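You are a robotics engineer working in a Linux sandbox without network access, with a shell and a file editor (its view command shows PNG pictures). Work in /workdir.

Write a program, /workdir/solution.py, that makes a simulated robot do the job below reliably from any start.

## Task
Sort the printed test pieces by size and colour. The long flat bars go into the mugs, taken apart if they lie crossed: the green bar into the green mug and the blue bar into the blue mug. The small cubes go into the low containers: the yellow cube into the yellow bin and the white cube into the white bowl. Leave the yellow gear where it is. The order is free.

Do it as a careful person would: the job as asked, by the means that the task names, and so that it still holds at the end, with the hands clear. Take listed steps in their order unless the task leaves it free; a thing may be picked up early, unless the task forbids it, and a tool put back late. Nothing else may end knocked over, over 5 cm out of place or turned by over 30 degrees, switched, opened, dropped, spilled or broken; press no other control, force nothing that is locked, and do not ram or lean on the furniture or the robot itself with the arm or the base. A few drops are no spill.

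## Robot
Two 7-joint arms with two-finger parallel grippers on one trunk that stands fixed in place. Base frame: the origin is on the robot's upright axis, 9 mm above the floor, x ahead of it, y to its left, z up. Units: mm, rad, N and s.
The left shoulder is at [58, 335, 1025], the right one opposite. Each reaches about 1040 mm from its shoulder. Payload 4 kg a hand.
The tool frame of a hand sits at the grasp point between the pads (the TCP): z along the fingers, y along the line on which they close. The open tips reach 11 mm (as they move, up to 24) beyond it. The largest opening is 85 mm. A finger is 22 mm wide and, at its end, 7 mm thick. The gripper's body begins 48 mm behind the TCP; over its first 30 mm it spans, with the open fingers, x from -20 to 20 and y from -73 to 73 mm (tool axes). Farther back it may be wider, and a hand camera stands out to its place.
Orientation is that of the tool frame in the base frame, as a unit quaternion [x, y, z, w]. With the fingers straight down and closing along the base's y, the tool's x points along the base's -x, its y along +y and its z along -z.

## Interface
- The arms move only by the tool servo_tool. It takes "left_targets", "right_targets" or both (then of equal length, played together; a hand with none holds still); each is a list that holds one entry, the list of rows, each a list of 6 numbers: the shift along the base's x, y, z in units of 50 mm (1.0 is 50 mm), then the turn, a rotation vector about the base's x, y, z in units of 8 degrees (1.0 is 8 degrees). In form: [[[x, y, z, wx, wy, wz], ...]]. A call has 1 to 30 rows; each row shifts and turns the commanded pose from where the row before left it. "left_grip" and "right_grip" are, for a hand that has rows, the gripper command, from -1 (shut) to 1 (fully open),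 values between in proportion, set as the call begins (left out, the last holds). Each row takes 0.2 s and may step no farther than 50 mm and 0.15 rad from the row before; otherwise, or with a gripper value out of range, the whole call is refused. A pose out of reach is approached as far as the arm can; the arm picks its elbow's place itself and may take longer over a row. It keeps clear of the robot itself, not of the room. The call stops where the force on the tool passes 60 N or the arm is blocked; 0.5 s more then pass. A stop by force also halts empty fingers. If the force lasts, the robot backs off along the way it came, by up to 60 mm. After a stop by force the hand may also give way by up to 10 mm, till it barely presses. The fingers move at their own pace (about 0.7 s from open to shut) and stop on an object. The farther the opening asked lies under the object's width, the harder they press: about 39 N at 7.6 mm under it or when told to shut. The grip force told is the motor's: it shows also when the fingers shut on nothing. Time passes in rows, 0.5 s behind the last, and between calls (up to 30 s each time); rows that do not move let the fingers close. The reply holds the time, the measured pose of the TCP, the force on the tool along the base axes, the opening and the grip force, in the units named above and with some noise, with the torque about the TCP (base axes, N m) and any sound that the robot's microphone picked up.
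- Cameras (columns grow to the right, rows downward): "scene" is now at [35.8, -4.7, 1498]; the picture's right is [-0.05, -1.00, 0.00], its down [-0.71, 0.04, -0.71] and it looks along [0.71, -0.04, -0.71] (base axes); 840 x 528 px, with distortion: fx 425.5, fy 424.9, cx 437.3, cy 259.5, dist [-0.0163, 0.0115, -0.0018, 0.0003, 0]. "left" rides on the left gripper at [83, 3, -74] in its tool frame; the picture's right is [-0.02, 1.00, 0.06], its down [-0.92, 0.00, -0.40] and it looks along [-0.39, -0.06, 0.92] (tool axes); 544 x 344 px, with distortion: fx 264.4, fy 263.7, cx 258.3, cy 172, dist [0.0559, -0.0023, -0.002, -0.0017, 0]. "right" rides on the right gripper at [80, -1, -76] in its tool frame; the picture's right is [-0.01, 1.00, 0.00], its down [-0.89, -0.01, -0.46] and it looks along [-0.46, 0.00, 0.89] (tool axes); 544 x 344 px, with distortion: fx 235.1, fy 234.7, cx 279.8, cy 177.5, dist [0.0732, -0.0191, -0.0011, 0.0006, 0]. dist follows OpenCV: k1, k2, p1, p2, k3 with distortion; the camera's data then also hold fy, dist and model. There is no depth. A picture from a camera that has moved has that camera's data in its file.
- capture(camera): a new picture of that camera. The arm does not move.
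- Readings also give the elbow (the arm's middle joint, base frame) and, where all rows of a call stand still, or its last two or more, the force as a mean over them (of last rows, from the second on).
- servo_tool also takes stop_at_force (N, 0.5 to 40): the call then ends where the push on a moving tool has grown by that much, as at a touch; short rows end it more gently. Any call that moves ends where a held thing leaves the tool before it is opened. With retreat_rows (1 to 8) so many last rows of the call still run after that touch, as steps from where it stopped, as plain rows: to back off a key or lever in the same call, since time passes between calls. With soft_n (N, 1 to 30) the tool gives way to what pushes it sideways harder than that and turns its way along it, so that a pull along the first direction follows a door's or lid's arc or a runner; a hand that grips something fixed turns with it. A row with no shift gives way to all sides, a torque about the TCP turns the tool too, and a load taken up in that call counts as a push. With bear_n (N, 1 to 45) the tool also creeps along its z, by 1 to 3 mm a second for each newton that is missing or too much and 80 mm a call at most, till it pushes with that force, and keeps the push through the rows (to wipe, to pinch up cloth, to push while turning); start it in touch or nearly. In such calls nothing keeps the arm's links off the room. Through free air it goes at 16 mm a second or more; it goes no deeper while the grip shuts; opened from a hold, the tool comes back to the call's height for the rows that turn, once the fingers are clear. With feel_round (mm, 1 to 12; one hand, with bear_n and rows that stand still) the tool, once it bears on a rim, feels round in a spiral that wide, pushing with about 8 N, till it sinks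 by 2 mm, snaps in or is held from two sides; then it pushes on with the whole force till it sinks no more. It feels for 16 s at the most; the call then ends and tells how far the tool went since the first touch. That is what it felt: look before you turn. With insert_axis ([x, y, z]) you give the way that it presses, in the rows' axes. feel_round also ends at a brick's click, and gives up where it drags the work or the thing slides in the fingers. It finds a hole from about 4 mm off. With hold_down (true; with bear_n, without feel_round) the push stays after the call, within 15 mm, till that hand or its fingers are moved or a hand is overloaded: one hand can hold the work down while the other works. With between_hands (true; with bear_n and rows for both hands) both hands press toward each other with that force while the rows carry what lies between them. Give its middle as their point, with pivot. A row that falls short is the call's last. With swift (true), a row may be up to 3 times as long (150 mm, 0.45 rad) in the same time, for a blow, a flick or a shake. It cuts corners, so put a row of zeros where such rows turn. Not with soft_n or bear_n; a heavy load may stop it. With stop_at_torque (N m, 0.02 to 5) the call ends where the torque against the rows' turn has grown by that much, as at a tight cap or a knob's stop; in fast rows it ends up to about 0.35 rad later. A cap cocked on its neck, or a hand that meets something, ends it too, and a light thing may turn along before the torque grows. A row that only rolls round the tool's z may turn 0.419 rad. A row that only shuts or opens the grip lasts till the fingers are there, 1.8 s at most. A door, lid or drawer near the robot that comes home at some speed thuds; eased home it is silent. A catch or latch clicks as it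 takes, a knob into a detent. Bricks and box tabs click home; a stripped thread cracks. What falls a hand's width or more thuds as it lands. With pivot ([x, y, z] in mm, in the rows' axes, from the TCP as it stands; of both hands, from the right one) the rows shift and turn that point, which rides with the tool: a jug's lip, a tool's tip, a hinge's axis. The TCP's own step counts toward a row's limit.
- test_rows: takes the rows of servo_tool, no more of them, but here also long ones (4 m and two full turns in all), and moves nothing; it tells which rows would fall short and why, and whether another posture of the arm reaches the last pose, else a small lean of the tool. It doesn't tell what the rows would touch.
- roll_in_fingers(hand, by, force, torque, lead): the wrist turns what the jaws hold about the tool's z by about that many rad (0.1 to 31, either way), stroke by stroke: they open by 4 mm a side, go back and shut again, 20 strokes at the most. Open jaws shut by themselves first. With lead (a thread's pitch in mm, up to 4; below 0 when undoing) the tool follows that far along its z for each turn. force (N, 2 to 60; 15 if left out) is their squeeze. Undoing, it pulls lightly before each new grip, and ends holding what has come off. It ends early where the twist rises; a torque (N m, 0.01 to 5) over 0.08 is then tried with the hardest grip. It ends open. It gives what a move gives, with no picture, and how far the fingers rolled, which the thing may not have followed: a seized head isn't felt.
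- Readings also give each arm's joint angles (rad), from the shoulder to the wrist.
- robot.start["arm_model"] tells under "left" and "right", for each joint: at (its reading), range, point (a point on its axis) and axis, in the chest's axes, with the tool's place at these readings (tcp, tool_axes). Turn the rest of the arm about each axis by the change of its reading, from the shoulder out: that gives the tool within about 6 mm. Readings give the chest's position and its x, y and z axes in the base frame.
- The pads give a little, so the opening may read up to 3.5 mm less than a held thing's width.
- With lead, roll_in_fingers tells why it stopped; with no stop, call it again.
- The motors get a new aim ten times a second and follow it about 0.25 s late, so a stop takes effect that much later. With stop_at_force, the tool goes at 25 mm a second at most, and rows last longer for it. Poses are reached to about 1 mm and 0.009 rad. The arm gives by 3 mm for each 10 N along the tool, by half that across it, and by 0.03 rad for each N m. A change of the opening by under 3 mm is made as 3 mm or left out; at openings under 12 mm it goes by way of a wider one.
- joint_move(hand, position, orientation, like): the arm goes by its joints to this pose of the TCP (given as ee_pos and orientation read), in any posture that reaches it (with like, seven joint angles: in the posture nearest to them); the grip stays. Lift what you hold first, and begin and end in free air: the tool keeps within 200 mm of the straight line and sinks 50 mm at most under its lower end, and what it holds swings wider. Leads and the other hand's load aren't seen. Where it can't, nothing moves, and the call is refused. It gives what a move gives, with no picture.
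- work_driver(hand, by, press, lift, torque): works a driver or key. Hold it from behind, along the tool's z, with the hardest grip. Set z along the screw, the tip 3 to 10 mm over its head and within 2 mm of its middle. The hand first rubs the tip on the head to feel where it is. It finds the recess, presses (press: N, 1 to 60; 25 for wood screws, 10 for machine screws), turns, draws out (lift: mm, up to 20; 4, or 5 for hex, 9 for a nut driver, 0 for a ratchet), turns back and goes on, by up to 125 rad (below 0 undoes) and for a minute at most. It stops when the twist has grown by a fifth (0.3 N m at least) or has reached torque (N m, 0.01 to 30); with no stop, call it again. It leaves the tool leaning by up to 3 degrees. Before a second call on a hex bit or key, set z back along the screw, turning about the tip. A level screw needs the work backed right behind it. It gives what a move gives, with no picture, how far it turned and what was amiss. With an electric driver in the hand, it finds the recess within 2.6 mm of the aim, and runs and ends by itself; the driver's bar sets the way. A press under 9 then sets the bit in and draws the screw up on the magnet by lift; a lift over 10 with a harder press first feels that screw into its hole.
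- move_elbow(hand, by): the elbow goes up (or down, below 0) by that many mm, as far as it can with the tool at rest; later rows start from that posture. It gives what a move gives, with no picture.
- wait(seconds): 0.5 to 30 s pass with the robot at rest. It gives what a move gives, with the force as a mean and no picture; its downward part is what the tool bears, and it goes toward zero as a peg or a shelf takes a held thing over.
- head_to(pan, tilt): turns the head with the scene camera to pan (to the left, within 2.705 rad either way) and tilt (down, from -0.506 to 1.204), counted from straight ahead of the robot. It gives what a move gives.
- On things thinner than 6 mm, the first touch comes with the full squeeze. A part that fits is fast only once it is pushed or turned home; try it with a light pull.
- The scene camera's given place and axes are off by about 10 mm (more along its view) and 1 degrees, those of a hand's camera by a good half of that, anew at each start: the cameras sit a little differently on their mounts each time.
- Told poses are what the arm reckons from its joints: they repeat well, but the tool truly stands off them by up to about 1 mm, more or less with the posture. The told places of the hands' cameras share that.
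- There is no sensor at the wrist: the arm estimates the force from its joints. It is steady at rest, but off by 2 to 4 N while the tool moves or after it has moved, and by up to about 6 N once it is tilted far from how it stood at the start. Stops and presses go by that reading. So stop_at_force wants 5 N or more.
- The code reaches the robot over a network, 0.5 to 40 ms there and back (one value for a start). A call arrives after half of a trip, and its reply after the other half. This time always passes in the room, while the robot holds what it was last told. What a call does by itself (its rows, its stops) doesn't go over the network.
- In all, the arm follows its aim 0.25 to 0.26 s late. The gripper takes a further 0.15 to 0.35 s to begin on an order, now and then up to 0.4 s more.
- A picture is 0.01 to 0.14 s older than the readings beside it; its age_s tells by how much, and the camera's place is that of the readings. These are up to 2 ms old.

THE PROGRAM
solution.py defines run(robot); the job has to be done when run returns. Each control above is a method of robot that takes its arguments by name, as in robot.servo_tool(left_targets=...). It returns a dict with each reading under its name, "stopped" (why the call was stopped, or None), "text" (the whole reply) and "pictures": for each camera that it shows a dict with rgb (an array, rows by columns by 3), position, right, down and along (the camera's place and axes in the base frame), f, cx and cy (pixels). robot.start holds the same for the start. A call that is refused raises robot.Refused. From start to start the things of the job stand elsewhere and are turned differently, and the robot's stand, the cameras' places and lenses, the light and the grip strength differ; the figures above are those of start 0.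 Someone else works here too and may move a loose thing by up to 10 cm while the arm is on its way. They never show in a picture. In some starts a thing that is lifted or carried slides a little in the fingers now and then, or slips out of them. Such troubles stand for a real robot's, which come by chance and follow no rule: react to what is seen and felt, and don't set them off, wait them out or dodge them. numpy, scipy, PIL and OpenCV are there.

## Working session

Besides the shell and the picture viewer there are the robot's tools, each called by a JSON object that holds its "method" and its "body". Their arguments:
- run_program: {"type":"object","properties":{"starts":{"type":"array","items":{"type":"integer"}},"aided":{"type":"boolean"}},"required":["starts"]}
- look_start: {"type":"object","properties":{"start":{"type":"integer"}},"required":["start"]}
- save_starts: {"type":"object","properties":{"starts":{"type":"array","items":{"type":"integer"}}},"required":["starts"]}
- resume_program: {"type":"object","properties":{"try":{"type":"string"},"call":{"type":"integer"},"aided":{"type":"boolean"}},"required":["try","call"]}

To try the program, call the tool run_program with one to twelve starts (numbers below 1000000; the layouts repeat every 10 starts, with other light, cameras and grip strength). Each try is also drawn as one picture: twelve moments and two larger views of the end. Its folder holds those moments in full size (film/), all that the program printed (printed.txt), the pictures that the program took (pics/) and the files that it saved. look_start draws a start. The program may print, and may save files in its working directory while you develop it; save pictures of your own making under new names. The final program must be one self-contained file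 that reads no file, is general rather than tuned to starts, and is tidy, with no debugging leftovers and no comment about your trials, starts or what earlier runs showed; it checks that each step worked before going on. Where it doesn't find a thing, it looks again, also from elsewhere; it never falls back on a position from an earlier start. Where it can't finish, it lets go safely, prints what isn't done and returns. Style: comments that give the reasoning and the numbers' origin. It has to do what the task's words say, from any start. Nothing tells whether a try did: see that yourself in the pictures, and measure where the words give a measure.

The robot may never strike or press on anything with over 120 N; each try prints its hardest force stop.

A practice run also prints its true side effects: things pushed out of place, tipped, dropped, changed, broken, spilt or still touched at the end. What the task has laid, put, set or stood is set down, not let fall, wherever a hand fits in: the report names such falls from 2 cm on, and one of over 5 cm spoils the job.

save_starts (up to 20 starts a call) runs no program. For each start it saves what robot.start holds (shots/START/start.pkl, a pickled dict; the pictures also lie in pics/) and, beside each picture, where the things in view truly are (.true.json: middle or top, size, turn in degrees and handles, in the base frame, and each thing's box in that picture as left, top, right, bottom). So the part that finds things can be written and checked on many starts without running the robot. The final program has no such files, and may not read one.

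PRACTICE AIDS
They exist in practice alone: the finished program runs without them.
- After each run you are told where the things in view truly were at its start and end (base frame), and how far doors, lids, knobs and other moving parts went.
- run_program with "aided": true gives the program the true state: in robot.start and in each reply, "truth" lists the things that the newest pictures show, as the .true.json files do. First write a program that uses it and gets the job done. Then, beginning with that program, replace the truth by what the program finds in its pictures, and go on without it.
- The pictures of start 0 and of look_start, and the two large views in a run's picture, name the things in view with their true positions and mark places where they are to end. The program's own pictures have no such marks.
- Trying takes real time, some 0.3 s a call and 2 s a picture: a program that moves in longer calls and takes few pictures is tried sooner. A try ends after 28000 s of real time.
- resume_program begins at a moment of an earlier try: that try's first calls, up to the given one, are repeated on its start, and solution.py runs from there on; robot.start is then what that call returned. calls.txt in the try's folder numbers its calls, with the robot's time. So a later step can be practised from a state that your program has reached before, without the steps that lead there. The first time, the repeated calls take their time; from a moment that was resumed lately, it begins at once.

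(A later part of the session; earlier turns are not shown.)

{"method": "run_program", "body": {"starts": [21,22,23,24,25,26,27,28,29,30,14,18], "aided": true}}

```text
start 21: the program ran to its end; ended at 440 s after 313 calls; force stops 0; side effects: kept bar03 on the floor; picture: runs/008_start21/film.png
truly, at the start (base frame, mm): test bar middle [631.0, 202.0, 758.0], turned -94.0 degrees; mug middle [805.0, 251.0, 799.0], turned -34.0 degrees; test bar middle [631.0, 202.0, 754.0], turned -44.0 degrees; mug middle [834.0, 65.0, 799.0], turned 115.0 degrees; test cube middle [737.0, 36.0, 762.0], turned -180.0 degrees; parts bin middle [844.0, -99.0, 787.0], turned -30.0 degrees; test cube middle [676.0, 28.0, 762.0], turned -175.0 degrees; rice bowl middle [604.0, -155.0, 779.0], turned 38.0 degrees; printed gear middle [593.0, 385.0, 761.0], turned -94.0 degrees
truly, at the end (base frame, mm): 
truly, parts that move: mailer box lid turns from 0 (shut) to 150 (open) degrees: 109.6 at the start, 109.6 to 118 on the way, 118 at the end
Setback with the blue bar: the arm fell short.
Setback with the blue bar: the blue bar was not found.
Setback with the blue bar: the blue bar was not found.
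Setback with the blue bar: the blue bar was not found.
The yellow cube is in the yellow bin.
The white cube is in the white bowl.
The green bar is in the green mug.
Not done: the blue bar is not in the blue mug (the blue bar was not found).

start 22: the program ran to its end; ended at 304 s after 173 calls; force stops 0; side effects: none; picture: runs/008_start22/film.png
truly, at the start (base frame, mm): test bar middle [707.0, 103.0, 764.0], turned -93.0 degrees; mug middle [851.0, 122.0, 806.0], turned -177.0 degrees; test bar middle [707.0, 103.0, 760.0], turned -43.0 degrees; mug middle [876.0, -8.0, 806.0], turned 160.0 degrees; test cube middle [746.0, 28.0, 768.0], turned 162.0 degrees; parts bin middle [893.0, -157.0, 796.0], turned 61.0 degrees; test cube middle [538.0, -202.0, 768.0], turned 151.0 degrees; rice bowl middle [671.0, -125.0, 784.0], turned 98.0 degrees
truly, at the end (base frame, mm): test bar middle [882.0, 118.0, 827.0], turned 168.0 degrees; mug middle [851.0, 122.0, 806.0], turned -177.0 degrees; test bar middle [905.0, -18.0, 827.0], turned 155.0 degrees; mug middle [876.0, -8.0, 806.0], turned 160.0 degrees; test cube middle [921.0, -144.0, 771.0], turned 106.0 degrees; parts bin middle [893.0, -155.0, 796.0], turned 58.0 degrees; test cube middle [670.0, -124.0, 772.0], turned 109.0 degrees; rice bowl middle [671.0, -125.0, 784.0], turned 98.0 degrees
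truly, parts that move: mailer box lid turns from 0 (shut) to 150 (open) degrees: 110.4 at the start, 110.4 to 110.4 on the way, 110.4 at the end; near end flap turns from 0 (shut) to 170 (open) degrees: 100 at the start, 100 to 100 on the way, 100 at the end
Setback with the blue bar: stopped in row 6 (left hand): the held thing left the tool; the commanded pose is now the measured one.
The yellow cube is in the yellow bin.
The white cube is in the white bowl.
The green bar is in the green mug.
The blue bar is in the blue mug.

start 23: the program ran to its end; ended at 256 s after 142 calls; force stops 0; side effects: none; picture: runs/008_start23/film.png
truly, at the start (base frame, mm): test bar middle [658.0, 211.0, 748.0], turned -84.0 degrees; mug middle [807.0, 300.0, 789.0], turned -150.0 degrees; test bar middle [658.0, 211.0, 744.0], turned -34.0 degrees; mug middle [849.0, 102.0, 789.0], turned 82.0 degrees; test cube middle [680.0, 100.0, 752.0], turned 16.0 degrees; parts bin middle [853.0, -65.0, 779.0], turned 88.0 degrees; test cube middle [523.0, 180.0, 752.0], turned 13.0 degrees; rice bowl middle [605.0, -42.0, 769.0], turned -155.0 degrees; printed gear middle [588.0, 384.0, 752.0], turned -84.0 degrees
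truly, at the end (base frame, mm): test bar middle [832.0, 319.0, 811.0], turned 42.0 degrees; mug middle [807.0, 300.0, 789.0], turned -150.0 degrees; test bar middle [861.0, 82.0, 811.0], turned -15.0 degrees; mug middle [849.0, 102.0, 789.0], turned 82.0 degrees; test cube middle [882.0, -92.0, 755.0], turned 13.0 degrees; parts bin middle [853.0, -65.0, 779.0], turned 88.0 degrees; test cube middle [607.0, -41.0, 756.0], turned 28.0 degrees; rice bowl middle [605.0, -42.0, 769.0], turned -155.0 degrees; printed gear middle [588.0, 384.0, 752.0], turned -84.0 degrees
truly, parts that move: mailer box lid turns from 0 (shut) to 150 (open) degrees: 110.3 at the start, 110.3 to 118 on the way, 110.3 at the end
The yellow cube is in the yellow bin.
The white cube is in the white bowl.
The green bar is in the green mug.
The blue bar is in the blue mug.

start 24: the program ran to its end; ended at 283 s after 152 calls; force stops 0; side effects: none; picture: runs/008_start24/film.png
truly, at the start (base frame, mm): test bar middle [669.0, 66.0, 756.0], turned -96.0 degrees; mug middle [937.0, 73.0, 797.0], turned -110.0 degrees; test bar middle [669.0, 66.0, 752.0], turned -46.0 degrees; mug middle [919.0, -88.0, 797.0], turned 98.0 degrees; test cube middle [584.0, 2.0, 760.0], turned -130.0 degrees; parts bin middle [910.0, -237.0, 785.0], turned 165.0 degrees; test cube middle [790.0, -49.0, 760.0], turned 27.0 degrees; rice bowl middle [772.0, -162.0, 777.0], turned 80.0 degrees; printed gear middle [640.0, 251.0, 759.0], turned -96.0 degrees
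truly, at the end (base frame, mm): test bar middle [957.0, 87.0, 819.0], turned -18.0 degrees; mug middle [937.0, 73.0, 797.0], turned -110.0 degrees; test bar middle [933.0, -112.0, 818.0], turned -23.0 degrees; mug middle [919.0, -88.0, 797.0], turned 98.0 degrees; test cube middle [931.0, -230.0, 762.0], turned -83.0 degrees; parts bin middle [910.0, -237.0, 785.0], turned 165.0 degrees; test cube middle [776.0, -161.0, 764.0], turned 107.0 degrees; rice bowl middle [772.0, -162.0, 777.0], turned 80.0 degrees
truly, parts that move: mailer box lid turns from 0 (shut) to 150 (open) degrees: 109.8 at the start, 109.8 to 109.8 on the way, 109.8 at the end
Setback with the white cube: it no longer lies where it was.
The yellow cube is in the yellow bin.
The white cube is in the white bowl.
The green bar is in the green mug.
The blue bar is in the blue mug.

start 25: the program ran to its end; ended at 308 s after 175 calls; force stops 0; side effects: none; picture: runs/008_start25/film.png
truly, at the start (base frame, mm): test bar middle [735.0, 102.0, 748.0], turned -96.0 degrees; mug middle [944.0, 116.0, 790.0], turned -67.0 degrees; test bar middle [735.0, 102.0, 744.0], turned -46.0 degrees; mug middle [855.0, -32.0, 790.0], turned 176.0 degrees; test cube middle [558.0, -26.0, 752.0], turned 170.0 degrees; parts bin middle [885.0, -217.0, 779.0], turned -173.0 degrees; test cube middle [614.0, 23.0, 752.0], turned 10.0 degrees; rice bowl middle [683.0, -185.0, 769.0], turned 159.0 degrees
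truly, at the end (base frame, mm): test bar middle [950.0, 129.0, 811.0], turned 170.0 degrees; mug middle [944.0, 116.0, 790.0], turned -67.0 degrees; test bar middle [885.0, -40.0, 811.0], turned -22.0 degrees; mug middle [855.0, -32.0, 790.0], turned 176.0 degrees; test cube middle [912.0, -226.0, 755.0], turned 74.0 degrees; parts bin middle [885.0, -217.0, 779.0], turned -173.0 degrees; test cube middle [683.0, -184.0, 756.0], turned -160.0 degrees; rice bowl middle [683.0, -185.0, 769.0], turned 159.0 degrees
truly, parts that move: mailer box lid turns from 0 (shut) to 150 (open) degrees: 110.5 at the start, 110.5 to 118 on the way, 118 at the end
Setback with the white cube: stopped in row 6 (right hand): the held thing left the tool; the commanded pose is now the measured one.
Setback with the white cube: it no longer lies where it was.
The yellow cube is in the yellow bin.
The white cube is in the white bowl.
The green bar is in the green mug.
The blue bar is in the blue mug.

start 26: the program ran to its end; ended at 251 s after 140 calls; force stops 0; side effects: none; picture: runs/008_start26/film.png
truly, at the start (base frame, mm): test bar middle [660.0, 27.0, 761.0], turned -95.0 degrees; mug middle [879.0, 15.0, 803.0], turned 171.0 degrees; test bar middle [660.0, 27.0, 757.0], turned -45.0 degrees; mug middle [878.0, -105.0, 803.0], turned 162.0 degrees; test cube middle [780.0, -66.0, 765.0], turned 8.0 degrees; parts bin middle [765.0, -236.0, 791.0], turned -169.0 degrees; test cube middle [558.0, -14.0, 765.0], turned 47.0 degrees; rice bowl middle [613.0, -220.0, 781.0], turned 69.0 degrees; printed gear middle [625.0, 211.0, 764.0], turned -95.0 degrees
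truly, at the end (base frame, mm): test bar middle [909.0, 7.0, 824.0], turned -25.0 degrees; mug middle [879.0, 15.0, 803.0], turned 171.0 degrees; test bar middle [908.0, -117.0, 825.0], turned -33.0 degrees; mug middle [878.0, -105.0, 803.0], turned 162.0 degrees; test cube middle [763.0, -239.0, 768.0], turned 46.0 degrees; parts bin middle [766.0, -236.0, 791.0], turned -169.0 degrees; test cube middle [613.0, -220.0, 769.0], turned 12.0 degrees; rice bowl middle [613.0, -220.0, 781.0], turned 69.0 degrees
truly, parts that move: near end flap turns from 0 (shut) to 170 (open) degrees: 100 at the start, 100 to 100 on the way, 100 at the end; mailer box lid turns from 0 (shut) to 150 (open) degrees: 109.9 at the start, 109.9 to 109.9 on the way, 109.9 at the end
The yellow cube is in the yellow bin.
The white cube is in the white bowl.
The green bar is in the green mug.
The blue bar is in the blue mug.

start 27: the program ran to its end; ended at 662 s after 350 calls; force stops 0; side effects: none; picture: runs/008_start27/film.png
truly, at the start (base frame, mm): test bar middle [661.0, 175.0, 749.0], turned -89.0 degrees; mug middle [772.0, 179.0, 791.0], turned -84.0 degrees; test bar middle [661.0, 175.0, 745.0], turned -39.0 degrees; mug middle [909.0, 55.0, 791.0], turned 49.0 degrees; test cube middle [585.0, -6.0, 753.0], turned 145.0 degrees; parts bin middle [806.0, -114.0, 779.0], turned -72.0 degrees; test cube middle [588.0, -52.0, 753.0], turned -110.0 degrees; rice bowl middle [644.0, -136.0, 770.0], turned -5.0 degrees
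truly, at the end (base frame, mm): test bar middle [783.0, 202.0, 812.0], turned 17.0 degrees; mug middle [772.0, 179.0, 791.0], turned -84.0 degrees; test bar middle [910.0, 37.0, 812.0], turned 164.0 degrees; mug middle [909.0, 55.0, 791.0], turned 49.0 degrees; test cube middle [585.0, -6.0, 753.0], turned 145.0 degrees; parts bin middle [806.0, -114.0, 779.0], turned -72.0 degrees; test cube middle [646.0, -138.0, 757.0], turned -38.0 degrees; rice bowl middle [644.0, -136.0, 770.0], turned -5.0 degrees; printed gear middle [609.0, 354.0, 752.0], turned -89.0 degrees
truly, parts that move: mailer box lid turns from 0 (shut) to 150 (open) degrees: 118 at the start, 109.6 to 118 on the way, 109.6 at the end
Setback with the yellow cube: it no longer lies where it was.
Setback with the yellow cube: it no longer lies where it was.
Setback with the yellow cube: it no longer lies where it was.
Setback with the yellow cube: it no longer lies where it was.
Setback with the yellow cube: it no longer lies where it was.
Setback with the yellow cube: it no longer lies where it was.
Setback with the yellow cube: it no longer lies where it was.
Setback with the yellow cube: it no longer lies where it was.
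Setback with the yellow cube: it no longer lies where it was.
Setback with the yellow cube: it no longer lies where it was.
Setback with the yellow cube: it no longer lies where it was.
Setback with the yellow cube: it no longer lies where it was.
Not done: the yellow cube is not in the yellow bin (it no longer lies where it was).
The white cube is in the white bowl.
The green bar is in the green mug.
The blue bar is in the blue mug.

start 28: the program ran to its end; ended at 254 s after 146 calls; force stops 0; side effects: none; picture: runs/008_start28/film.png
truly, at the start (base frame, mm): test bar middle [584.0, -39.0, 751.0], turned -97.0 degrees; mug middle [793.0, -26.0, 792.0], turned 52.0 degrees; test bar middle [584.0, -39.0, 747.0], turned -47.0 degrees; mug middle [728.0, -201.0, 792.0], turned -2.0 degrees; test cube middle [671.0, -101.0, 755.0], turned -177.0 degrees; parts bin middle [716.0, -313.0, 779.0], turned -100.0 degrees; test cube middle [492.0, -98.0, 755.0], turned 179.0 degrees; rice bowl middle [544.0, -284.0, 771.0], turned 112.0 degrees; printed gear middle [555.0, 146.0, 754.0], turned -97.0 degrees; boxed spool middle [716.0, 252.0, 848.0], turned -113.0 degrees
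truly, at the end (base frame, mm): test bar middle [794.0, -34.0, 814.0], turned -160.0 degrees; mug middle [793.0, -26.0, 792.0], turned 52.0 degrees; test bar middle [722.0, -208.0, 814.0], turned -41.0 degrees; mug middle [728.0, -201.0, 792.0], turned -2.0 degrees; test cube middle [716.0, -311.0, 757.0], turned -102.0 degrees; parts bin middle [716.0, -313.0, 779.0], turned -100.0 degrees; test cube middle [545.0, -284.0, 759.0], turned -174.0 degrees; rice bowl middle [544.0, -284.0, 771.0], turned 112.0 degrees
truly, parts that move: near end flap turns from 0 (shut) to 170 (open) degrees: 100 at the start, 100 to 100 on the way, 100 at the end
The yellow cube is in the yellow bin.
The white cube is in the white bowl.
The green bar is in the green mug.
The blue bar is in the blue mug.

start 29: the program ran to its end; ended at 260 s after 140 calls; force stops 0; side effects: none; picture: runs/008_start29/film.png
truly, at the start (base frame, mm): test bar middle [699.0, 68.0, 763.0], turned -91.0 degrees; mug middle [911.0, 126.0, 805.0], turned -75.0 degrees; test bar middle [699.0, 68.0, 759.0], turned -41.0 degrees; mug middle [893.0, -61.0, 805.0], turned -174.0 degrees; test cube middle [618.0, -205.0, 767.0], turned 163.0 degrees; parts bin middle [836.0, -234.0, 793.0], turned -43.0 degrees; test cube middle [562.0, 39.0, 767.0], turned 118.0 degrees; rice bowl middle [565.0, -93.0, 783.0], turned 93.0 degrees; printed gear middle [652.0, 249.0, 766.0], turned -91.0 degrees
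truly, at the end (base frame, mm): test bar middle [920.0, 142.0, 827.0], turned 2.0 degrees; mug middle [911.0, 126.0, 805.0], turned -75.0 degrees; test bar middle [924.0, -65.0, 826.0], turned -28.0 degrees; mug middle [893.0, -61.0, 805.0], turned -174.0 degrees; test cube middle [841.0, -231.0, 770.0], turned 49.0 degrees; parts bin middle [836.0, -233.0, 793.0], turned -43.0 degrees; test cube middle [567.0, -93.0, 771.0], turned 50.0 degrees; rice bowl middle [565.0, -93.0, 783.0], turned 93.0 degrees
truly, parts that move: mailer box lid turns from 0 (shut) to 150 (open) degrees: 109.6 at the start, 109.6 to 109.6 on the way, 109.6 at the end
The yellow cube is in the yellow bin.
The white cube is in the white bowl.
The green bar is in the green mug.
The blue bar is in the blue mug.

start 30: the program ran to its end; ended at 244 s after 136 calls; force stops 0; side effects: none; picture: runs/008_start30/film.png
truly, at the start (base frame, mm): test bar middle [667.0, 136.0, 747.0], turned -94.0 degrees; mug middle [828.0, 185.0, 789.0], turned 154.0 degrees; test bar middle [667.0, 136.0, 743.0], turned -44.0 degrees; mug middle [818.0, -22.0, 789.0], turned -3.0 degrees; test cube middle [665.0, 1.0, 751.0], turned -88.0 degrees; parts bin middle [825.0, -178.0, 779.0], turned 112.0 degrees; test cube middle [615.0, -40.0, 751.0], turned -171.0 degrees; rice bowl middle [653.0, -158.0, 769.0], turned -105.0 degrees
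truly, at the end (base frame, mm): test bar middle [858.0, 175.0, 810.0], turned 167.0 degrees; mug middle [828.0, 185.0, 789.0], turned 154.0 degrees; test bar middle [813.0, -26.0, 810.0], turned -25.0 degrees; mug middle [818.0, -22.0, 789.0], turned -3.0 degrees; test cube middle [851.0, -195.0, 754.0], turned 143.0 degrees; parts bin middle [825.0, -178.0, 779.0], turned 112.0 degrees; test cube middle [653.0, -157.0, 755.0], turned 107.0 degrees; rice bowl middle [653.0, -158.0, 769.0], turned -105.0 degrees
truly, parts that move: mailer box lid turns from 0 (shut) to 150 (open) degrees: 110.5 at the start, 110.5 to 110.5 on the way, 110.5 at the end
The yellow cube is in the yellow bin.
The white cube is in the white bowl.
The green bar is in the green mug.
The blue bar is in the blue mug.

start 14: the program ran to its end; ended at 297 s after 160 calls; force stops 0; side effects: none; picture: runs/008_start14/film.png
truly, at the start (base frame, mm): test bar middle [669.0, 66.0, 756.0], turned -96.0 degrees; mug middle [937.0, 73.0, 797.0], turned -110.0 degrees; test bar middle [669.0, 66.0, 752.0], turned -46.0 degrees; mug middle [919.0, -88.0, 797.0], turned 98.0 degrees; test cube middle [584.0, 2.0, 760.0], turned -130.0 degrees; parts bin middle [910.0, -237.0, 785.0], turned 165.0 degrees; test cube middle [790.0, -49.0, 760.0], turned 27.0 degrees; rice bowl middle [772.0, -162.0, 777.0], turned 80.0 degrees; printed gear middle [640.0, 251.0, 759.0], turned -96.0 degrees
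truly, at the end (base frame, mm): test bar middle [956.0, 95.0, 819.0], turned -151.0 degrees; mug middle [937.0, 73.0, 797.0], turned -110.0 degrees; test bar middle [933.0, -112.0, 819.0], turned -28.0 degrees; mug middle [919.0, -88.0, 797.0], turned 98.0 degrees; test cube middle [934.0, -234.0, 762.0], turned -96.0 degrees; parts bin middle [910.0, -237.0, 785.0], turned 165.0 degrees; test cube middle [772.0, -162.0, 764.0], turned 14.0 degrees; rice bowl middle [772.0, -162.0, 777.0], turned 80.0 degrees
truly, parts that move: mailer box lid turns from 0 (shut) to 150 (open) degrees: 109.8 at the start, 109.8 to 109.8 on the way, 109.8 at the end
Setback with the yellow cube: it no longer lies where it was.
The yellow cube is in the yellow bin.
The white cube is in the white bowl.
The green bar is in the green mug.
The blue bar is in the blue mug.

start 18: the program ran to its end; ended at 275 s after 146 calls; force stops 0; side effects: none; picture: runs/008_start18/film.png
truly, at the start (base frame, mm): test bar middle [584.0, -39.0, 751.0], turned -97.0 degrees; mug middle [793.0, -26.0, 792.0], turned 52.0 degrees; test bar middle [584.0, -39.0, 747.0], turned -47.0 degrees; mug middle [728.0, -201.0, 792.0], turned -2.0 degrees; test cube middle [671.0, -101.0, 755.0], turned -177.0 degrees; parts bin middle [716.0, -313.0, 779.0], turned -100.0 degrees; test cube middle [492.0, -98.0, 755.0], turned 179.0 degrees; rice bowl middle [544.0, -284.0, 771.0], turned 112.0 degrees; printed gear middle [555.0, 146.0, 754.0], turned -97.0 degrees; boxed spool middle [716.0, 252.0, 848.0], turned -113.0 degrees
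truly, at the end (base frame, mm): test bar middle [794.0, -32.0, 814.0], turned 39.0 degrees; mug middle [793.0, -26.0, 792.0], turned 52.0 degrees; test bar middle [723.0, -197.0, 814.0], turned -169.0 degrees; mug middle [728.0, -201.0, 792.0], turned -2.0 degrees; test cube middle [717.0, -312.0, 757.0], turned 165.0 degrees; parts bin middle [716.0, -313.0, 779.0], turned -100.0 degrees; test cube middle [542.0, -282.0, 759.0], turned 78.0 degrees; rice bowl middle [544.0, -284.0, 771.0], turned 112.0 degrees
truly, parts that move: near end flap turns from 0 (shut) to 170 (open) degrees: 100 at the start, 100 to 100 on the way, 100 at the end
The yellow cube is in the yellow bin.
The white cube is in the white bowl.
The green bar is in the green mug.
The blue bar is in the blue mug.
```

```bash
cd /workdir && ls && cat mk.sh && wc -l src/*.py && cat src/a_head.py src/b_view.py
```

```text
aided.py
dbg.py
lib0.py
mk.sh
pics
runs
shots
solution.py
src
src_old1
start0
tmp
#!/bin/bash
cd /workdir; cat src/[a-f]_*.py > tmp/sol.py
if [ "$1" = final ]; then cp tmp/sol.py solution.py; else cat tmp/sol.py dbg.py $1 > solution.py; fi
python -c "import solution" && wc -l tmp/sol.py
   41 src/a_head.py
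  223 src/b_view.py
  229 src/c_fit.py
  172 src/d_arm.py
  269 src/e_plan.py
  279 src/f_job.py
 1213 total
"""Sort printed test pieces: bars into the mugs, cubes into the bin and the bowl.

The scene camera tells roughly where things are. A hand camera then measures each thing from
two places by fitting its outline, which also gives its height. Grasps and set-down poses are
chosen with a model of the hand, every move near a thing is guarded by force, and each step is
checked, so that a piece that was moved or has slipped is looked for and taken again.

Units are mm and rad; places are in the base frame unless said otherwise.
"""
import copy
import functools
import itertools
from dataclasses import dataclass, replace

import cv2
import numpy as np
from scipy import ndimage
from scipy.spatial.transform import Rotation

rad = np.radians
UP = np.array([0.0, 0.0, 1.0])

# Cubes first: they may lie beside a bar's end, and a bar in a mug stands in the hand's way.
GOALS = {"yellow cube": "yellow bin", "white cube": "white bowl",
         "green bar": "green mug", "blue bar": "blue mug"}
THINGS = [*GOALS.values(), "yellow gear", *GOALS]

# Usual length, width and height of each shape (the mug without its handle). They seed the
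# searches; the fits then measure the sizes at hand.
SIZES = {"cube": (20, 20, 20), "bar": (150, 20, 4), "mug": (78, 78, 95), "handle": (40, 16, 87),
         "bin": (115, 96, 72), "bowl": (109, 109, 54), "gear": (58, 58, 18)}
ROUND = ("mug", "bowl", "gear")
# A bar is a tensile specimen: half widths (a 10 mm neck, 20 mm tabs) against the distance
# from its middle.
BAR_PROFILE = ((0, 29, 52, 75), (5, 5, 10, 10))
FLOOR = {"mug": 7, "bin": 3, "bowl": 4}  # thickness of each container's bottom
USUAL_BENCH_HEIGHT = 750  # only to aim the first look; the true height is measured
PINCH = np.array([0.0, 0.0, 22.0])  # where the fingertips hold a bar, in the tool frame
WORK_AREA = ((380, 1100), (-540, 540))  # x and y: all that the arms can reach on a bench


# ---------------------------------------------------------------------------- pictures

def heading(angle):
    """The level unit vector at this angle from the base's x."""
    return np.array([np.cos(angle), np.sin(angle), 0.0])


def wrap(angle, period=2 * np.pi):
    return (angle + period / 2) % period - period / 2


def shape_of(name):
    return name.split()[1]


@dataclass
class Thing:
    """A thing's top face or rim. `slope` is how much a bar rises along its yaw."""
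    name: str
    top: np.ndarray
    yaw: float = 0.0
    slope: float = 0.0
    length: float = 0.0
    width: float = 0.0
    score: float = 0.0
    measured: bool = False

    def __post_init__(self):
        self.colour, self.shape = self.name.split()
        self.length = self.length or SIZES[self.shape][0]
        self.width = self.width or SIZES[self.shape][1]

    @property
    def axes(self):
        """Rows: along the length, along the width, and the face's normal."""
        along = heading(self.yaw) * np.cos(self.slope) + UP * np.sin(self.slope)
        across = heading(self.yaw + np.pi / 2)
        return np.array([along, across, np.cross(along, across)])


class View:
    """One picture with its camera."""

    def __init__(self, picture):
        self.rgb = cv2.GaussianBlur(np.asarray(picture["rgb"], np.float32), (0, 0), 0.6)
        self.origin = np.array(picture["position"], float)
        self.axes = np.array([picture["right"], picture["down"], picture["along"]], float)
        self.focal = np.array([picture["f"], picture.get("fy", picture["f"])])
        self.centre = np.array([picture["cx"], picture["cy"]])
        self.dist = picture.get("dist", np.zeros(5))

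    def corrected(self, error):
        """The same picture with its camera shifted and turned, both in the camera's axes."""
        view = copy.copy(self)
        view.origin = self.origin + error[:3] @ self.axes
        view.axes = Rotation.from_rotvec(error[3:]).as_matrix() @ self.axes
        return view

    def project(self, points):
        local = (points - self.origin) @ self.axes.T
        depth = np.maximum(local[..., 2], 1e-3)
        x, y = local[..., 0] / depth, local[..., 1] / depth
        k1, k2, p1, p2, k3 = self.dist
        # Far outside the picture the lens polynomial would fold points back in.
        x, y = np.clip(x, -3, 3), np.clip(y, -3, 3)
        r2 = np.minimum(x * x + y * y, 2.5)
        gain = 1 + r2 * (k1 + r2 * (k2 + r2 * k3))
        bent = np.stack([x * gain + 2 * p1 * x * y + p2 * (r2 + 2 * x * x),
                         y * gain + 2 * p2 * x * y + p1 * (r2 + 2 * y * y)], -1)
        return bent * self.focal + self.centre

    def read(self, pixels):
        """Colours at these pixels; black outside the picture."""
        grid = np.asarray(pixels, np.float32).reshape(-1, pixels.shape[-2], 2)
        colours = cv2.remap(self.rgb, grid, None, cv2.INTER_LINEAR)
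        return colours.reshape(*pixels.shape[:-1], 3)

    def colours(self, points):
        return self.read(self.project(points))


def tint(rgb, colour):
    """How much of a colour each pixel has. Ratios of channels leave the brightness out."""
    red, green, blue = np.moveaxis(rgb + 6, -1, 0)  # the offset calms the grain in the dark
    if colour == "green":
        return np.clip(1 - np.maximum(red, blue) / green, -0.05, 0.45)
    if colour == "blue":
        return np.clip(1 - np.maximum(red, 0.9 * green) / blue, 0.0, 0.5)
    if colour == "yellow":
        return np.clip(1 - blue / np.minimum(red, green), 0, 1) * (red > 0.8 * green)
    brightest = np.maximum(np.maximum(red, green), blue)
    if colour == "white":
        # Wood and card are warm, so under any cast white is cooler than they, yet not blue.
        cool = blue / np.maximum(red, green)
        return np.clip(np.minimum(cool, 3.75 - 2 * cool) * np.minimum(brightest / 90, 1), 0.3, None)
    return np.log(brightest)  # "bright"


def ring(radius, count=16):
    angles = np.arange(count) * 2 * np.pi / count
    return radius * np.stack([np.cos(angles), np.sin(angles), 0 * angles], -1)


class Plan:
    """A picture laid onto level planes, as grids over x and y."""

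    def __init__(self, view, area, step):
        self.view, self.step = view, step
        self.x, self.y = np.meshgrid(*(np.arange(*span, step) for span in area), indexing="ij")

    def colours(self, height):
        return self.view.colours(np.dstack([self.x, self.y, np.full(self.x.shape, height)]))

    def tint(self, height, colour):
        return tint(self.colours(height), colour).astype(np.float32)

    def mean(self, grid, radius):
        """The mean over a disc round each cell."""
        cells = int(radius / self.step)
        disc = np.hypot(*np.mgrid[-cells:cells + 1, -cells:cells + 1]) <= radius / self.step
        return cv2.filter2D(grid, -1, disc / disc.sum())

    def at(self, grid, offset):
        """What lies this far from each cell."""
        shift = np.array([[1, 0, -offset[1] / self.step], [0, 1, -offset[0] / self.step]])
        return cv2.warpAffine(grid, shift, grid.shape[::-1], borderMode=cv2.BORDER_REPLICATE)

    def around(self, grid, radius, rank):
        """The value of this rank (0 to 15) on a ring round each cell."""
        return np.sort([self.at(grid, offset) for offset in ring(radius)], 0)[rank]

    def peaks(self, score, least, apart=30):
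        """Cells of the best local maxima, best first."""
        crest = ndimage.maximum_filter(score, 2 * int(apart / self.step) + 1)
        cells = zip(*np.nonzero((score == crest) & (score > least)))
        return sorted(cells, key=lambda cell: -score[cell])[:8]

    def cells(self, points):
        """The cells under points, or the nearest ones."""
        cells = np.rint((points[..., :2] - (self.x[0, 0], self.y[0, 0])) / self.step).astype(int)
        return tuple(np.moveaxis(np.clip(cells, 0, np.array(self.x.shape) - 1), -1, 0))

    def place(self, cell, height):
        return np.array([self.x[cell], self.y[cell], height], float)


def spot_patch(plan, name, height, colour, inner, outer, rank):
    """Patches that are richer in a colour all over `inner` than most of a ring at `outer`."""
    shade = plan.mean(plan.tint(height, colour), 3)
    inside = np.minimum(plan.mean(shade, inner), plan.around(shade, inner, 2))
    score = plan.mean(inside - plan.around(shade, outer, rank), 0.4 * inner)
    return [Thing(name, plan.place(cell, height), score=score[cell])
            for cell in plan.peaks(score, 0.04)]


def spot_mug(plan, name, bench, colour):
    """A mug seen from the side: a coloured foot, bare beside it, under a white opening."""
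    rim = bench + SIZES["mug"][2]
    foot = plan.mean(plan.tint(bench + 5, colour), 4)
    wall = plan.mean(foot, 34) - plan.around(foot, 50, 6)
    opening = plan.mean(plan.tint(rim, "white") - 2 * plan.tint(rim, colour), 33)
    score = np.maximum(wall, 0) * opening
    return [Thing(name, plan.place(cell, rim), score=score[cell])
            for cell in plan.peaks(score, 0.08)]


def spot_bin(plan, name, bench, colour):
    """The bin is in full colour over a wide disc, both at its foot and at its rim."""
    rim = bench + SIZES["bin"][2]
    score = plan.mean(plan.tint(bench, colour) + plan.tint(rim, colour), 58) / 2
    return [Thing(name, plan.place(cell, rim), score=score[cell])
            for cell in plan.peaks(score, 0.55)]


def spot_bar(plan, name, height, colour):
    """Straight ridges of a colour, too narrow for a mug and too long for its handle."""
    shade = plan.tint(height, colour)
    reach = int(75 / plan.step)

    def ridge(yaw):
        side = 17 * heading(yaw + np.pi / 2)
        flanks = np.maximum(plan.at(shade, side), plan.at(shade, -side))
        return np.clip(plan.mean(shade - flanks, 3), 0, None)

    def along(yaw):
        line = np.zeros((2 * reach + 1,) * 2, np.float32)
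        cells = np.rint(reach + np.outer(np.arange(-reach, reach + 1), heading(yaw)[:2]))
        line[tuple(cells.astype(int).T)] = 1
        return cv2.filter2D(ridge(yaw), -1, line / line.sum(), borderType=cv2.BORDER_CONSTANT)

    yaws = rad(np.arange(0, 180, 4))
    scores = np.array([along(yaw) for yaw in yaws])
    best, bars = scores.max(0), []
    for cell in plan.peaks(best, 0.1):
        yaw = yaws[scores[(slice(None), *cell)].argmax()]
        # Follow the ridge to its ends, over the gap that a crossing bar leaves.
        stations = np.arange(-150, 151.0)
        cells = np.array(cell)[:, None] + np.outer(heading(yaw)[:2], stations) / plan.step
        on_bar = ndimage.map_coordinates(ridge(yaw), cells, order=1) > 0.4 * best[cell]
        runs, _ = ndimage.label(ndimage.binary_closing(on_bar, np.ones(32)))
        run = stations[runs == 1 + np.argmax(np.bincount(runs, minlength=2)[1:])]
        if len(run) > 90:
            top = plan.place(cell, height) + run.mean() * heading(yaw)
            bars.append(Thing(name, top, yaw, length=len(run), score=best[cell]))
    return bars


def spot(plan, name, bench):
    """Rough places where a picture may show this thing, the likeliest first."""
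    colour, shape = name.split()
    length, width, height = SIZES[shape]
    if shape == "mug":
        return spot_mug(plan, name, bench, colour)
    if shape == "bin":
        return spot_bin(plan, name, bench, colour)
    if shape == "bar":
        return spot_bar(plan, name, bench + height, colour)
    # The ring lies just outside the thing's corners. Its rank leaves room for what else of
    # that colour may cross it: the thing's own side wall, or a white top next to the bench.
    rank = {"cube": 14, "gear": 13, "bowl": 8}[shape]
    return spot_patch(plan, name, bench + height, colour, 0.45 * width - 4, 0.55 * length + 16, rank)
```

```bash
cd /workdir && cat src/c_fit.py
```

```text
# ---------------------------------------------------------------------------- outline fits

def face_level(name):
    """A measure that is high on a thing's top face or rim, and falls at its edge."""
    colour, shape = name.split()

    def level(rgb):
        red, green, blue = np.log(np.moveaxis(rgb + 6, -1, 0))
        if shape == "bar":
            return tint(rgb, colour)
        if colour == "yellow":  # the cube is lighter and a little greener than the bin's floor
            return tint(rgb, colour) + (1.2 * green - 0.7 * red if shape == "cube" else 0.2 * red)
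        # All else is white on top, which is cooler than wood and mostly lighter.
        return 0.8 * (blue - red) + (0.5 if shape == "cube" else 0.3) * red

    return level


def find_edges(view, points, outward, level, reach):
    """Seek the steepest fall of `level` within `reach` pixels along each outward normal."""
    pixels = view.project(points)
    normals = view.project(points + outward) - pixels
    normals /= np.linalg.norm(normals, axis=1, keepdims=True) + 1e-9
    steps = np.arange(-reach - 1, reach + 1.1, 0.25)
    rgb = view.read(pixels[:, None] + steps[:, None] * normals[:, None])
    levels = ndimage.gaussian_filter1d(level(rgb), 1.5, axis=1)
    falls = levels[:, :-8] - levels[:, 8:]  # over two pixels
    strength = falls.max(1) * (rgb.max(2).min(1) > 0)  # nothing counts at the picture's border
    weights = np.clip((strength - 0.03) / 0.05, 0, 1)  # wood grain falls by less than 0.03
    return pixels + steps[4:-4][falls.argmax(1), None] * normals, normals, weights


def fit_outline(views, outline, level, start, spread, reaches):
    """Fit a shape's parameters to the edges in some pictures.

    `outline` turns parameters into points and outward normals; `spread` tells how far each
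    parameter may plausibly lie from `start`. Returns the parameters and the share of the
    outline that lies on an edge.
    """
    start = params = np.array(start, float)

    def misses(trial):
        points = outline(trial)[0]
        return np.concatenate([((view.project(points) - found) * normals).sum(1)
                               for view, (found, normals, _) in zip(views, edges)])

    for reach in reaches:
        edges = [find_edges(view, *outline(params), level, reach) for view in views]
        weights = np.concatenate([edge[2] for edge in edges])
        for _ in range(4):  # Gauss-Newton, with little trust in edges far off the outline
            miss = misses(params)
            slopes = np.array([misses(params + nudge) - miss for nudge in np.diag(spread) / 1e3]) * 1e3
            trusted = slopes * weights / (1 + (miss / (0.3 * reach)) ** 2) ** 2
            params = params - spread * np.linalg.solve(
                trusted @ slopes.T + np.eye(len(start)), trusted @ miss + (params - start) / spread)
    return params, float(np.mean(weights * (np.abs(misses(params)) < 1)))


def outline_of(thing):
    """Points round a thing's top face or rim, and their outward normals."""
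    half = np.array([thing.length, thing.width, 0]) / 2
    if thing.shape in ROUND:
        outward = ring(1.0, 48)
        points = outward * half
    else:
        count = 40 if thing.shape == "bar" else 8
        points, outward = [], []
        for sign in (1, -1):
            for share in np.linspace(-1, 1, count + 2)[1:-1]:
                waist = np.interp(75 * abs(share), *BAR_PROFILE) / 10 if thing.shape == "bar" else 1
                points.append(half * (share, sign * waist, 0))
                outward.append((0, sign, 0))
            for share in np.linspace(-0.75, 0.75, 8):
                points.append(half * (sign, share, 0))
                outward.append((sign, 0, 0))
    return thing.top + np.array(points) @ thing.axes, np.array(outward) @ thing.axes


def has_own_colour(view, cube):
    """Both cubes stand out by their edges, and so does a bar's end; the face tells them apart."""
    rgb = np.median(view.colours(cube.top + ring(5)), 0)
    if cube.name == "yellow cube":
        return tint(rgb, "yellow") > 0.4
    return rgb.min() > 0.65 * rgb.max()


def fit_thing(views, guess, rise=15.0):
    """Refine a guess, whose height may be off by `rise`, on one picture or more."""
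    def thing_from(params):
        return Thing(guess.name, params[:3], *params[3:], measured=True)

    is_bar, fixed = guess.shape == "bar", 1e-3
    # A bar that lies partly on its edge looks narrower, so its width is left freer.
    spread = np.array([20, 20, rise, fixed if guess.shape in ROUND else 0.5, 0.3 if is_bar else fixed,
                       0.04 * guess.length, (0.2 if is_bar else 0.04) * guess.width])
    reaches = (8, 5, 2, 3) if guess.shape in FLOOR else (5, 3, 2, 3)
    start = [*guess.top, guess.yaw, guess.slope, guess.length, guess.width]
    params, score = fit_outline(views, lambda p: outline_of(thing_from(p)), face_level(guess.name),
                                start, spread, reaches)
    thing = thing_from(params)
    # Sizes vary by some percent only: an outline 15 % off belongs to something else.
    sizes = np.array([thing.length, thing.width]) / SIZES[thing.shape][:2]
    if np.abs(sizes[:1 if is_bar else 2] - 1).max() < 0.15 and (
            thing.shape != "cube" or any(has_own_colour(view, thing) for view in views)):
        thing.score = score
    return thing


def meet(views, points):
    """Where the sight lines through these points, one for each picture, come closest."""
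    rays = [(p - v.origin) / np.linalg.norm(p - v.origin) for v, p in zip(views, points)]
    across = [np.eye(3) - np.outer(ray, ray) for ray in rays]
    return np.linalg.solve(sum(across), sum(a @ v.origin for a, v in zip(across, views)))


def window(view, place, half, step):
    return Plan(view, [(c - half, c + half) for c in place[:2]], step)


def outline_guesses(views, guess, bench):
    """Places within some 110 mm of the guess where its outline lies on edges in both pictures."""
    height = bench + SIZES[guess.shape][2]
    slack = {"cube": 3, "mug": 2.5}.get(guess.shape, 6)  # for a size, height or turn that is a little off
    plans = [window(view, guess.top, 120 + guess.length / 2, slack / 2) for view in views]
    shades = [plan.mean(face_level(guess.name)(plan.colours(height)), plan.step) for plan in plans]
    plan = plans[0]

    def match(yaw):
        points, outward = outline_of(Thing(guess.name, np.zeros(3), yaw))
        falls = [[plan.at(shade, point - slack * out) - plan.at(shade, point + slack * out)
                  for point, out in zip(points[::2], outward[::2])] for shade in shades]
        # A faint edge all round counts for more than a strong one on two sides.
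        return plan.mean(np.tanh(np.array(falls) / 0.1).mean(1).min(0), plan.step)

    yaws = rad({"cube": range(0, 90, 15), "bin": range(0, 180, 10)}.get(guess.shape, [0]))
    scores = np.array([match(yaw) for yaw in yaws])
    for cell in plan.peaks(scores.max(0), 0.15, apart=10):
        for best in np.argsort(-scores[(slice(None), *cell)])[:3]:
            yield Thing(guess.name, plan.place(cell, height), yaws[best])


def bar_guesses(views, guess, bench):
    """Bars whose two ends are placed in space from both pictures, so they may lie aslant."""
    sightings = [spot_bar(window(view, guess.top, 190, 2), guess.name, guess.top[2], guess.colour)[:3]
                 for view in views]
    for pair in itertools.product(*sightings):
        ways = [heading(pair[0].yaw + wrap(bar.yaw - pair[0].yaw, np.pi)) for bar in pair]
        tail, head = (meet(views, [bar.top + side * bar.length * way for bar, way in zip(pair, ways)])
                      for side in (-0.5, 0.5))
        span = head - tail
        if min(head[2], tail[2]) > bench - 50:
            yield Thing(guess.name, (head + tail) / 2, np.arctan2(span[1], span[0]),
                        np.arcsin(span[2] / np.linalg.norm(span)))


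def measure(views, guess, bench, least=0.58):
    """What two pictures from above show of this kind near the guess, the best fit first."""
    guesses = bar_guesses if guess.shape == "bar" else outline_guesses
    fits = [fit_thing(views, start) for start in guesses(views, guess, bench)]
    return sorted((fit for fit in fits if fit.score > least), key=lambda fit: -fit.score)


def confirm(view, thing):
    """A measured thing as one more picture shows it, or None if it is no longer there.

    From close by, the fingers and the picture's border may hide most of its outline.
    """
    seen = fit_thing([view], thing, rise=0.01)
    return seen if seen.score > 0.25 else None


def handle_of(views, mug):
    """A mug's handle is where its colour stands out beyond the rim in both pictures."""
    spokes = mug.top - 12 * UP + np.array([ring(radius, 36) for radius in (48, 56, 64)])
    colour = np.min([tint(view.colours(spokes), mug.colour) for view in views], 0).mean(0)
    yaw = rad(10 * ndimage.gaussian_filter1d(colour, 1, mode="wrap").argmax())
    return Thing(f"{mug.colour} handle", mug.top - 8 * UP + 58 * heading(yaw), yaw, measured=True)


def tip_reach(opening):
    """How far the fingertips stand beyond the TCP. They swing on links 57.5 mm long."""
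    return np.sqrt(57.5 ** 2 - (opening / 2 - 5.7) ** 2) - 32.9


def camera_error(view, tcp, axes):
    """How a hand camera truly sits (see View.corrected), and how well that is shown.

    It is read from the dark outline of the fully open pads, whose place is known: the
    rounded front corner and outer side of each, its tip, and its far inner edge.
    """
    points, outward = [], []
    for side, share in itertools.product((1, -1), np.linspace(0, 1, 8)):
        points += [(11, side * (44 + 4 * share), 8.2), (11, side * 49.6, 6.5 - 4.5 * share),
                   (6 - 12 * share, side * 42.55, 10.2), (-10.5, side * 42.55, 5 - 18 * share)]
        outward += [(0.8, 0, 0.6), (0, side, 0), (0, -side, 0), (0, -side, 0)]
    points, outward = tcp + np.array(points) @ axes.T, np.array(outward) @ axes.T

    def darkness(rgb):
        return -np.minimum(rgb.max(-1), 200) / 200

    def outline(error):
        """The pads where the uncorrected camera would have to find them."""
        true = view.corrected(error)
        return view.origin + (points - true.origin) @ true.axes.T @ view.axes, outward

    # The told place is off by some 5 mm, and more along the view: try all such shifts first.
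    sideways = np.arange(-16, 16.1, 1.0)
    shifts = np.array(list(itertools.product(sideways, sideways, np.arange(-30, 30.1, 1.5))))
    moved = points - (shifts @ view.axes)[:, None]
    contrast = np.concatenate([darkness(view.colours(part - outward)) - darkness(view.colours(part + outward))
                               for part in np.array_split(moved, 8)])
    shift = shifts[np.minimum(contrast, 0.25).mean(1).argmax()]
    return fit_outline([view], outline, darkness, [*shift, 0, 0, 0],
                       np.array([6, 6, 6, 0.002, 0.002, 0.01]), (4, 2, 3))


def sagged(view, pose, foot, colour):
    """Where the free end of a held bar is now, in the tool frame.

    A bar that sits as it was taken runs from the fingers out of the picture. Once it has
    turned between the pads by some 12 degrees, its end comes into view.
    """
    turns = Rotation.from_rotvec(np.outer(rad(np.arange(46)), (0, 1, 0)))
    ends = PINCH + turns.apply(foot - PINCH)
    rgb = view.colours(pose.to_base(ends))
    bare = (rgb.max(1) > 0) & (tint(rgb, colour) < 0.12)
    return ends[bare][-1] if bare.sum() > 2 else foot
```

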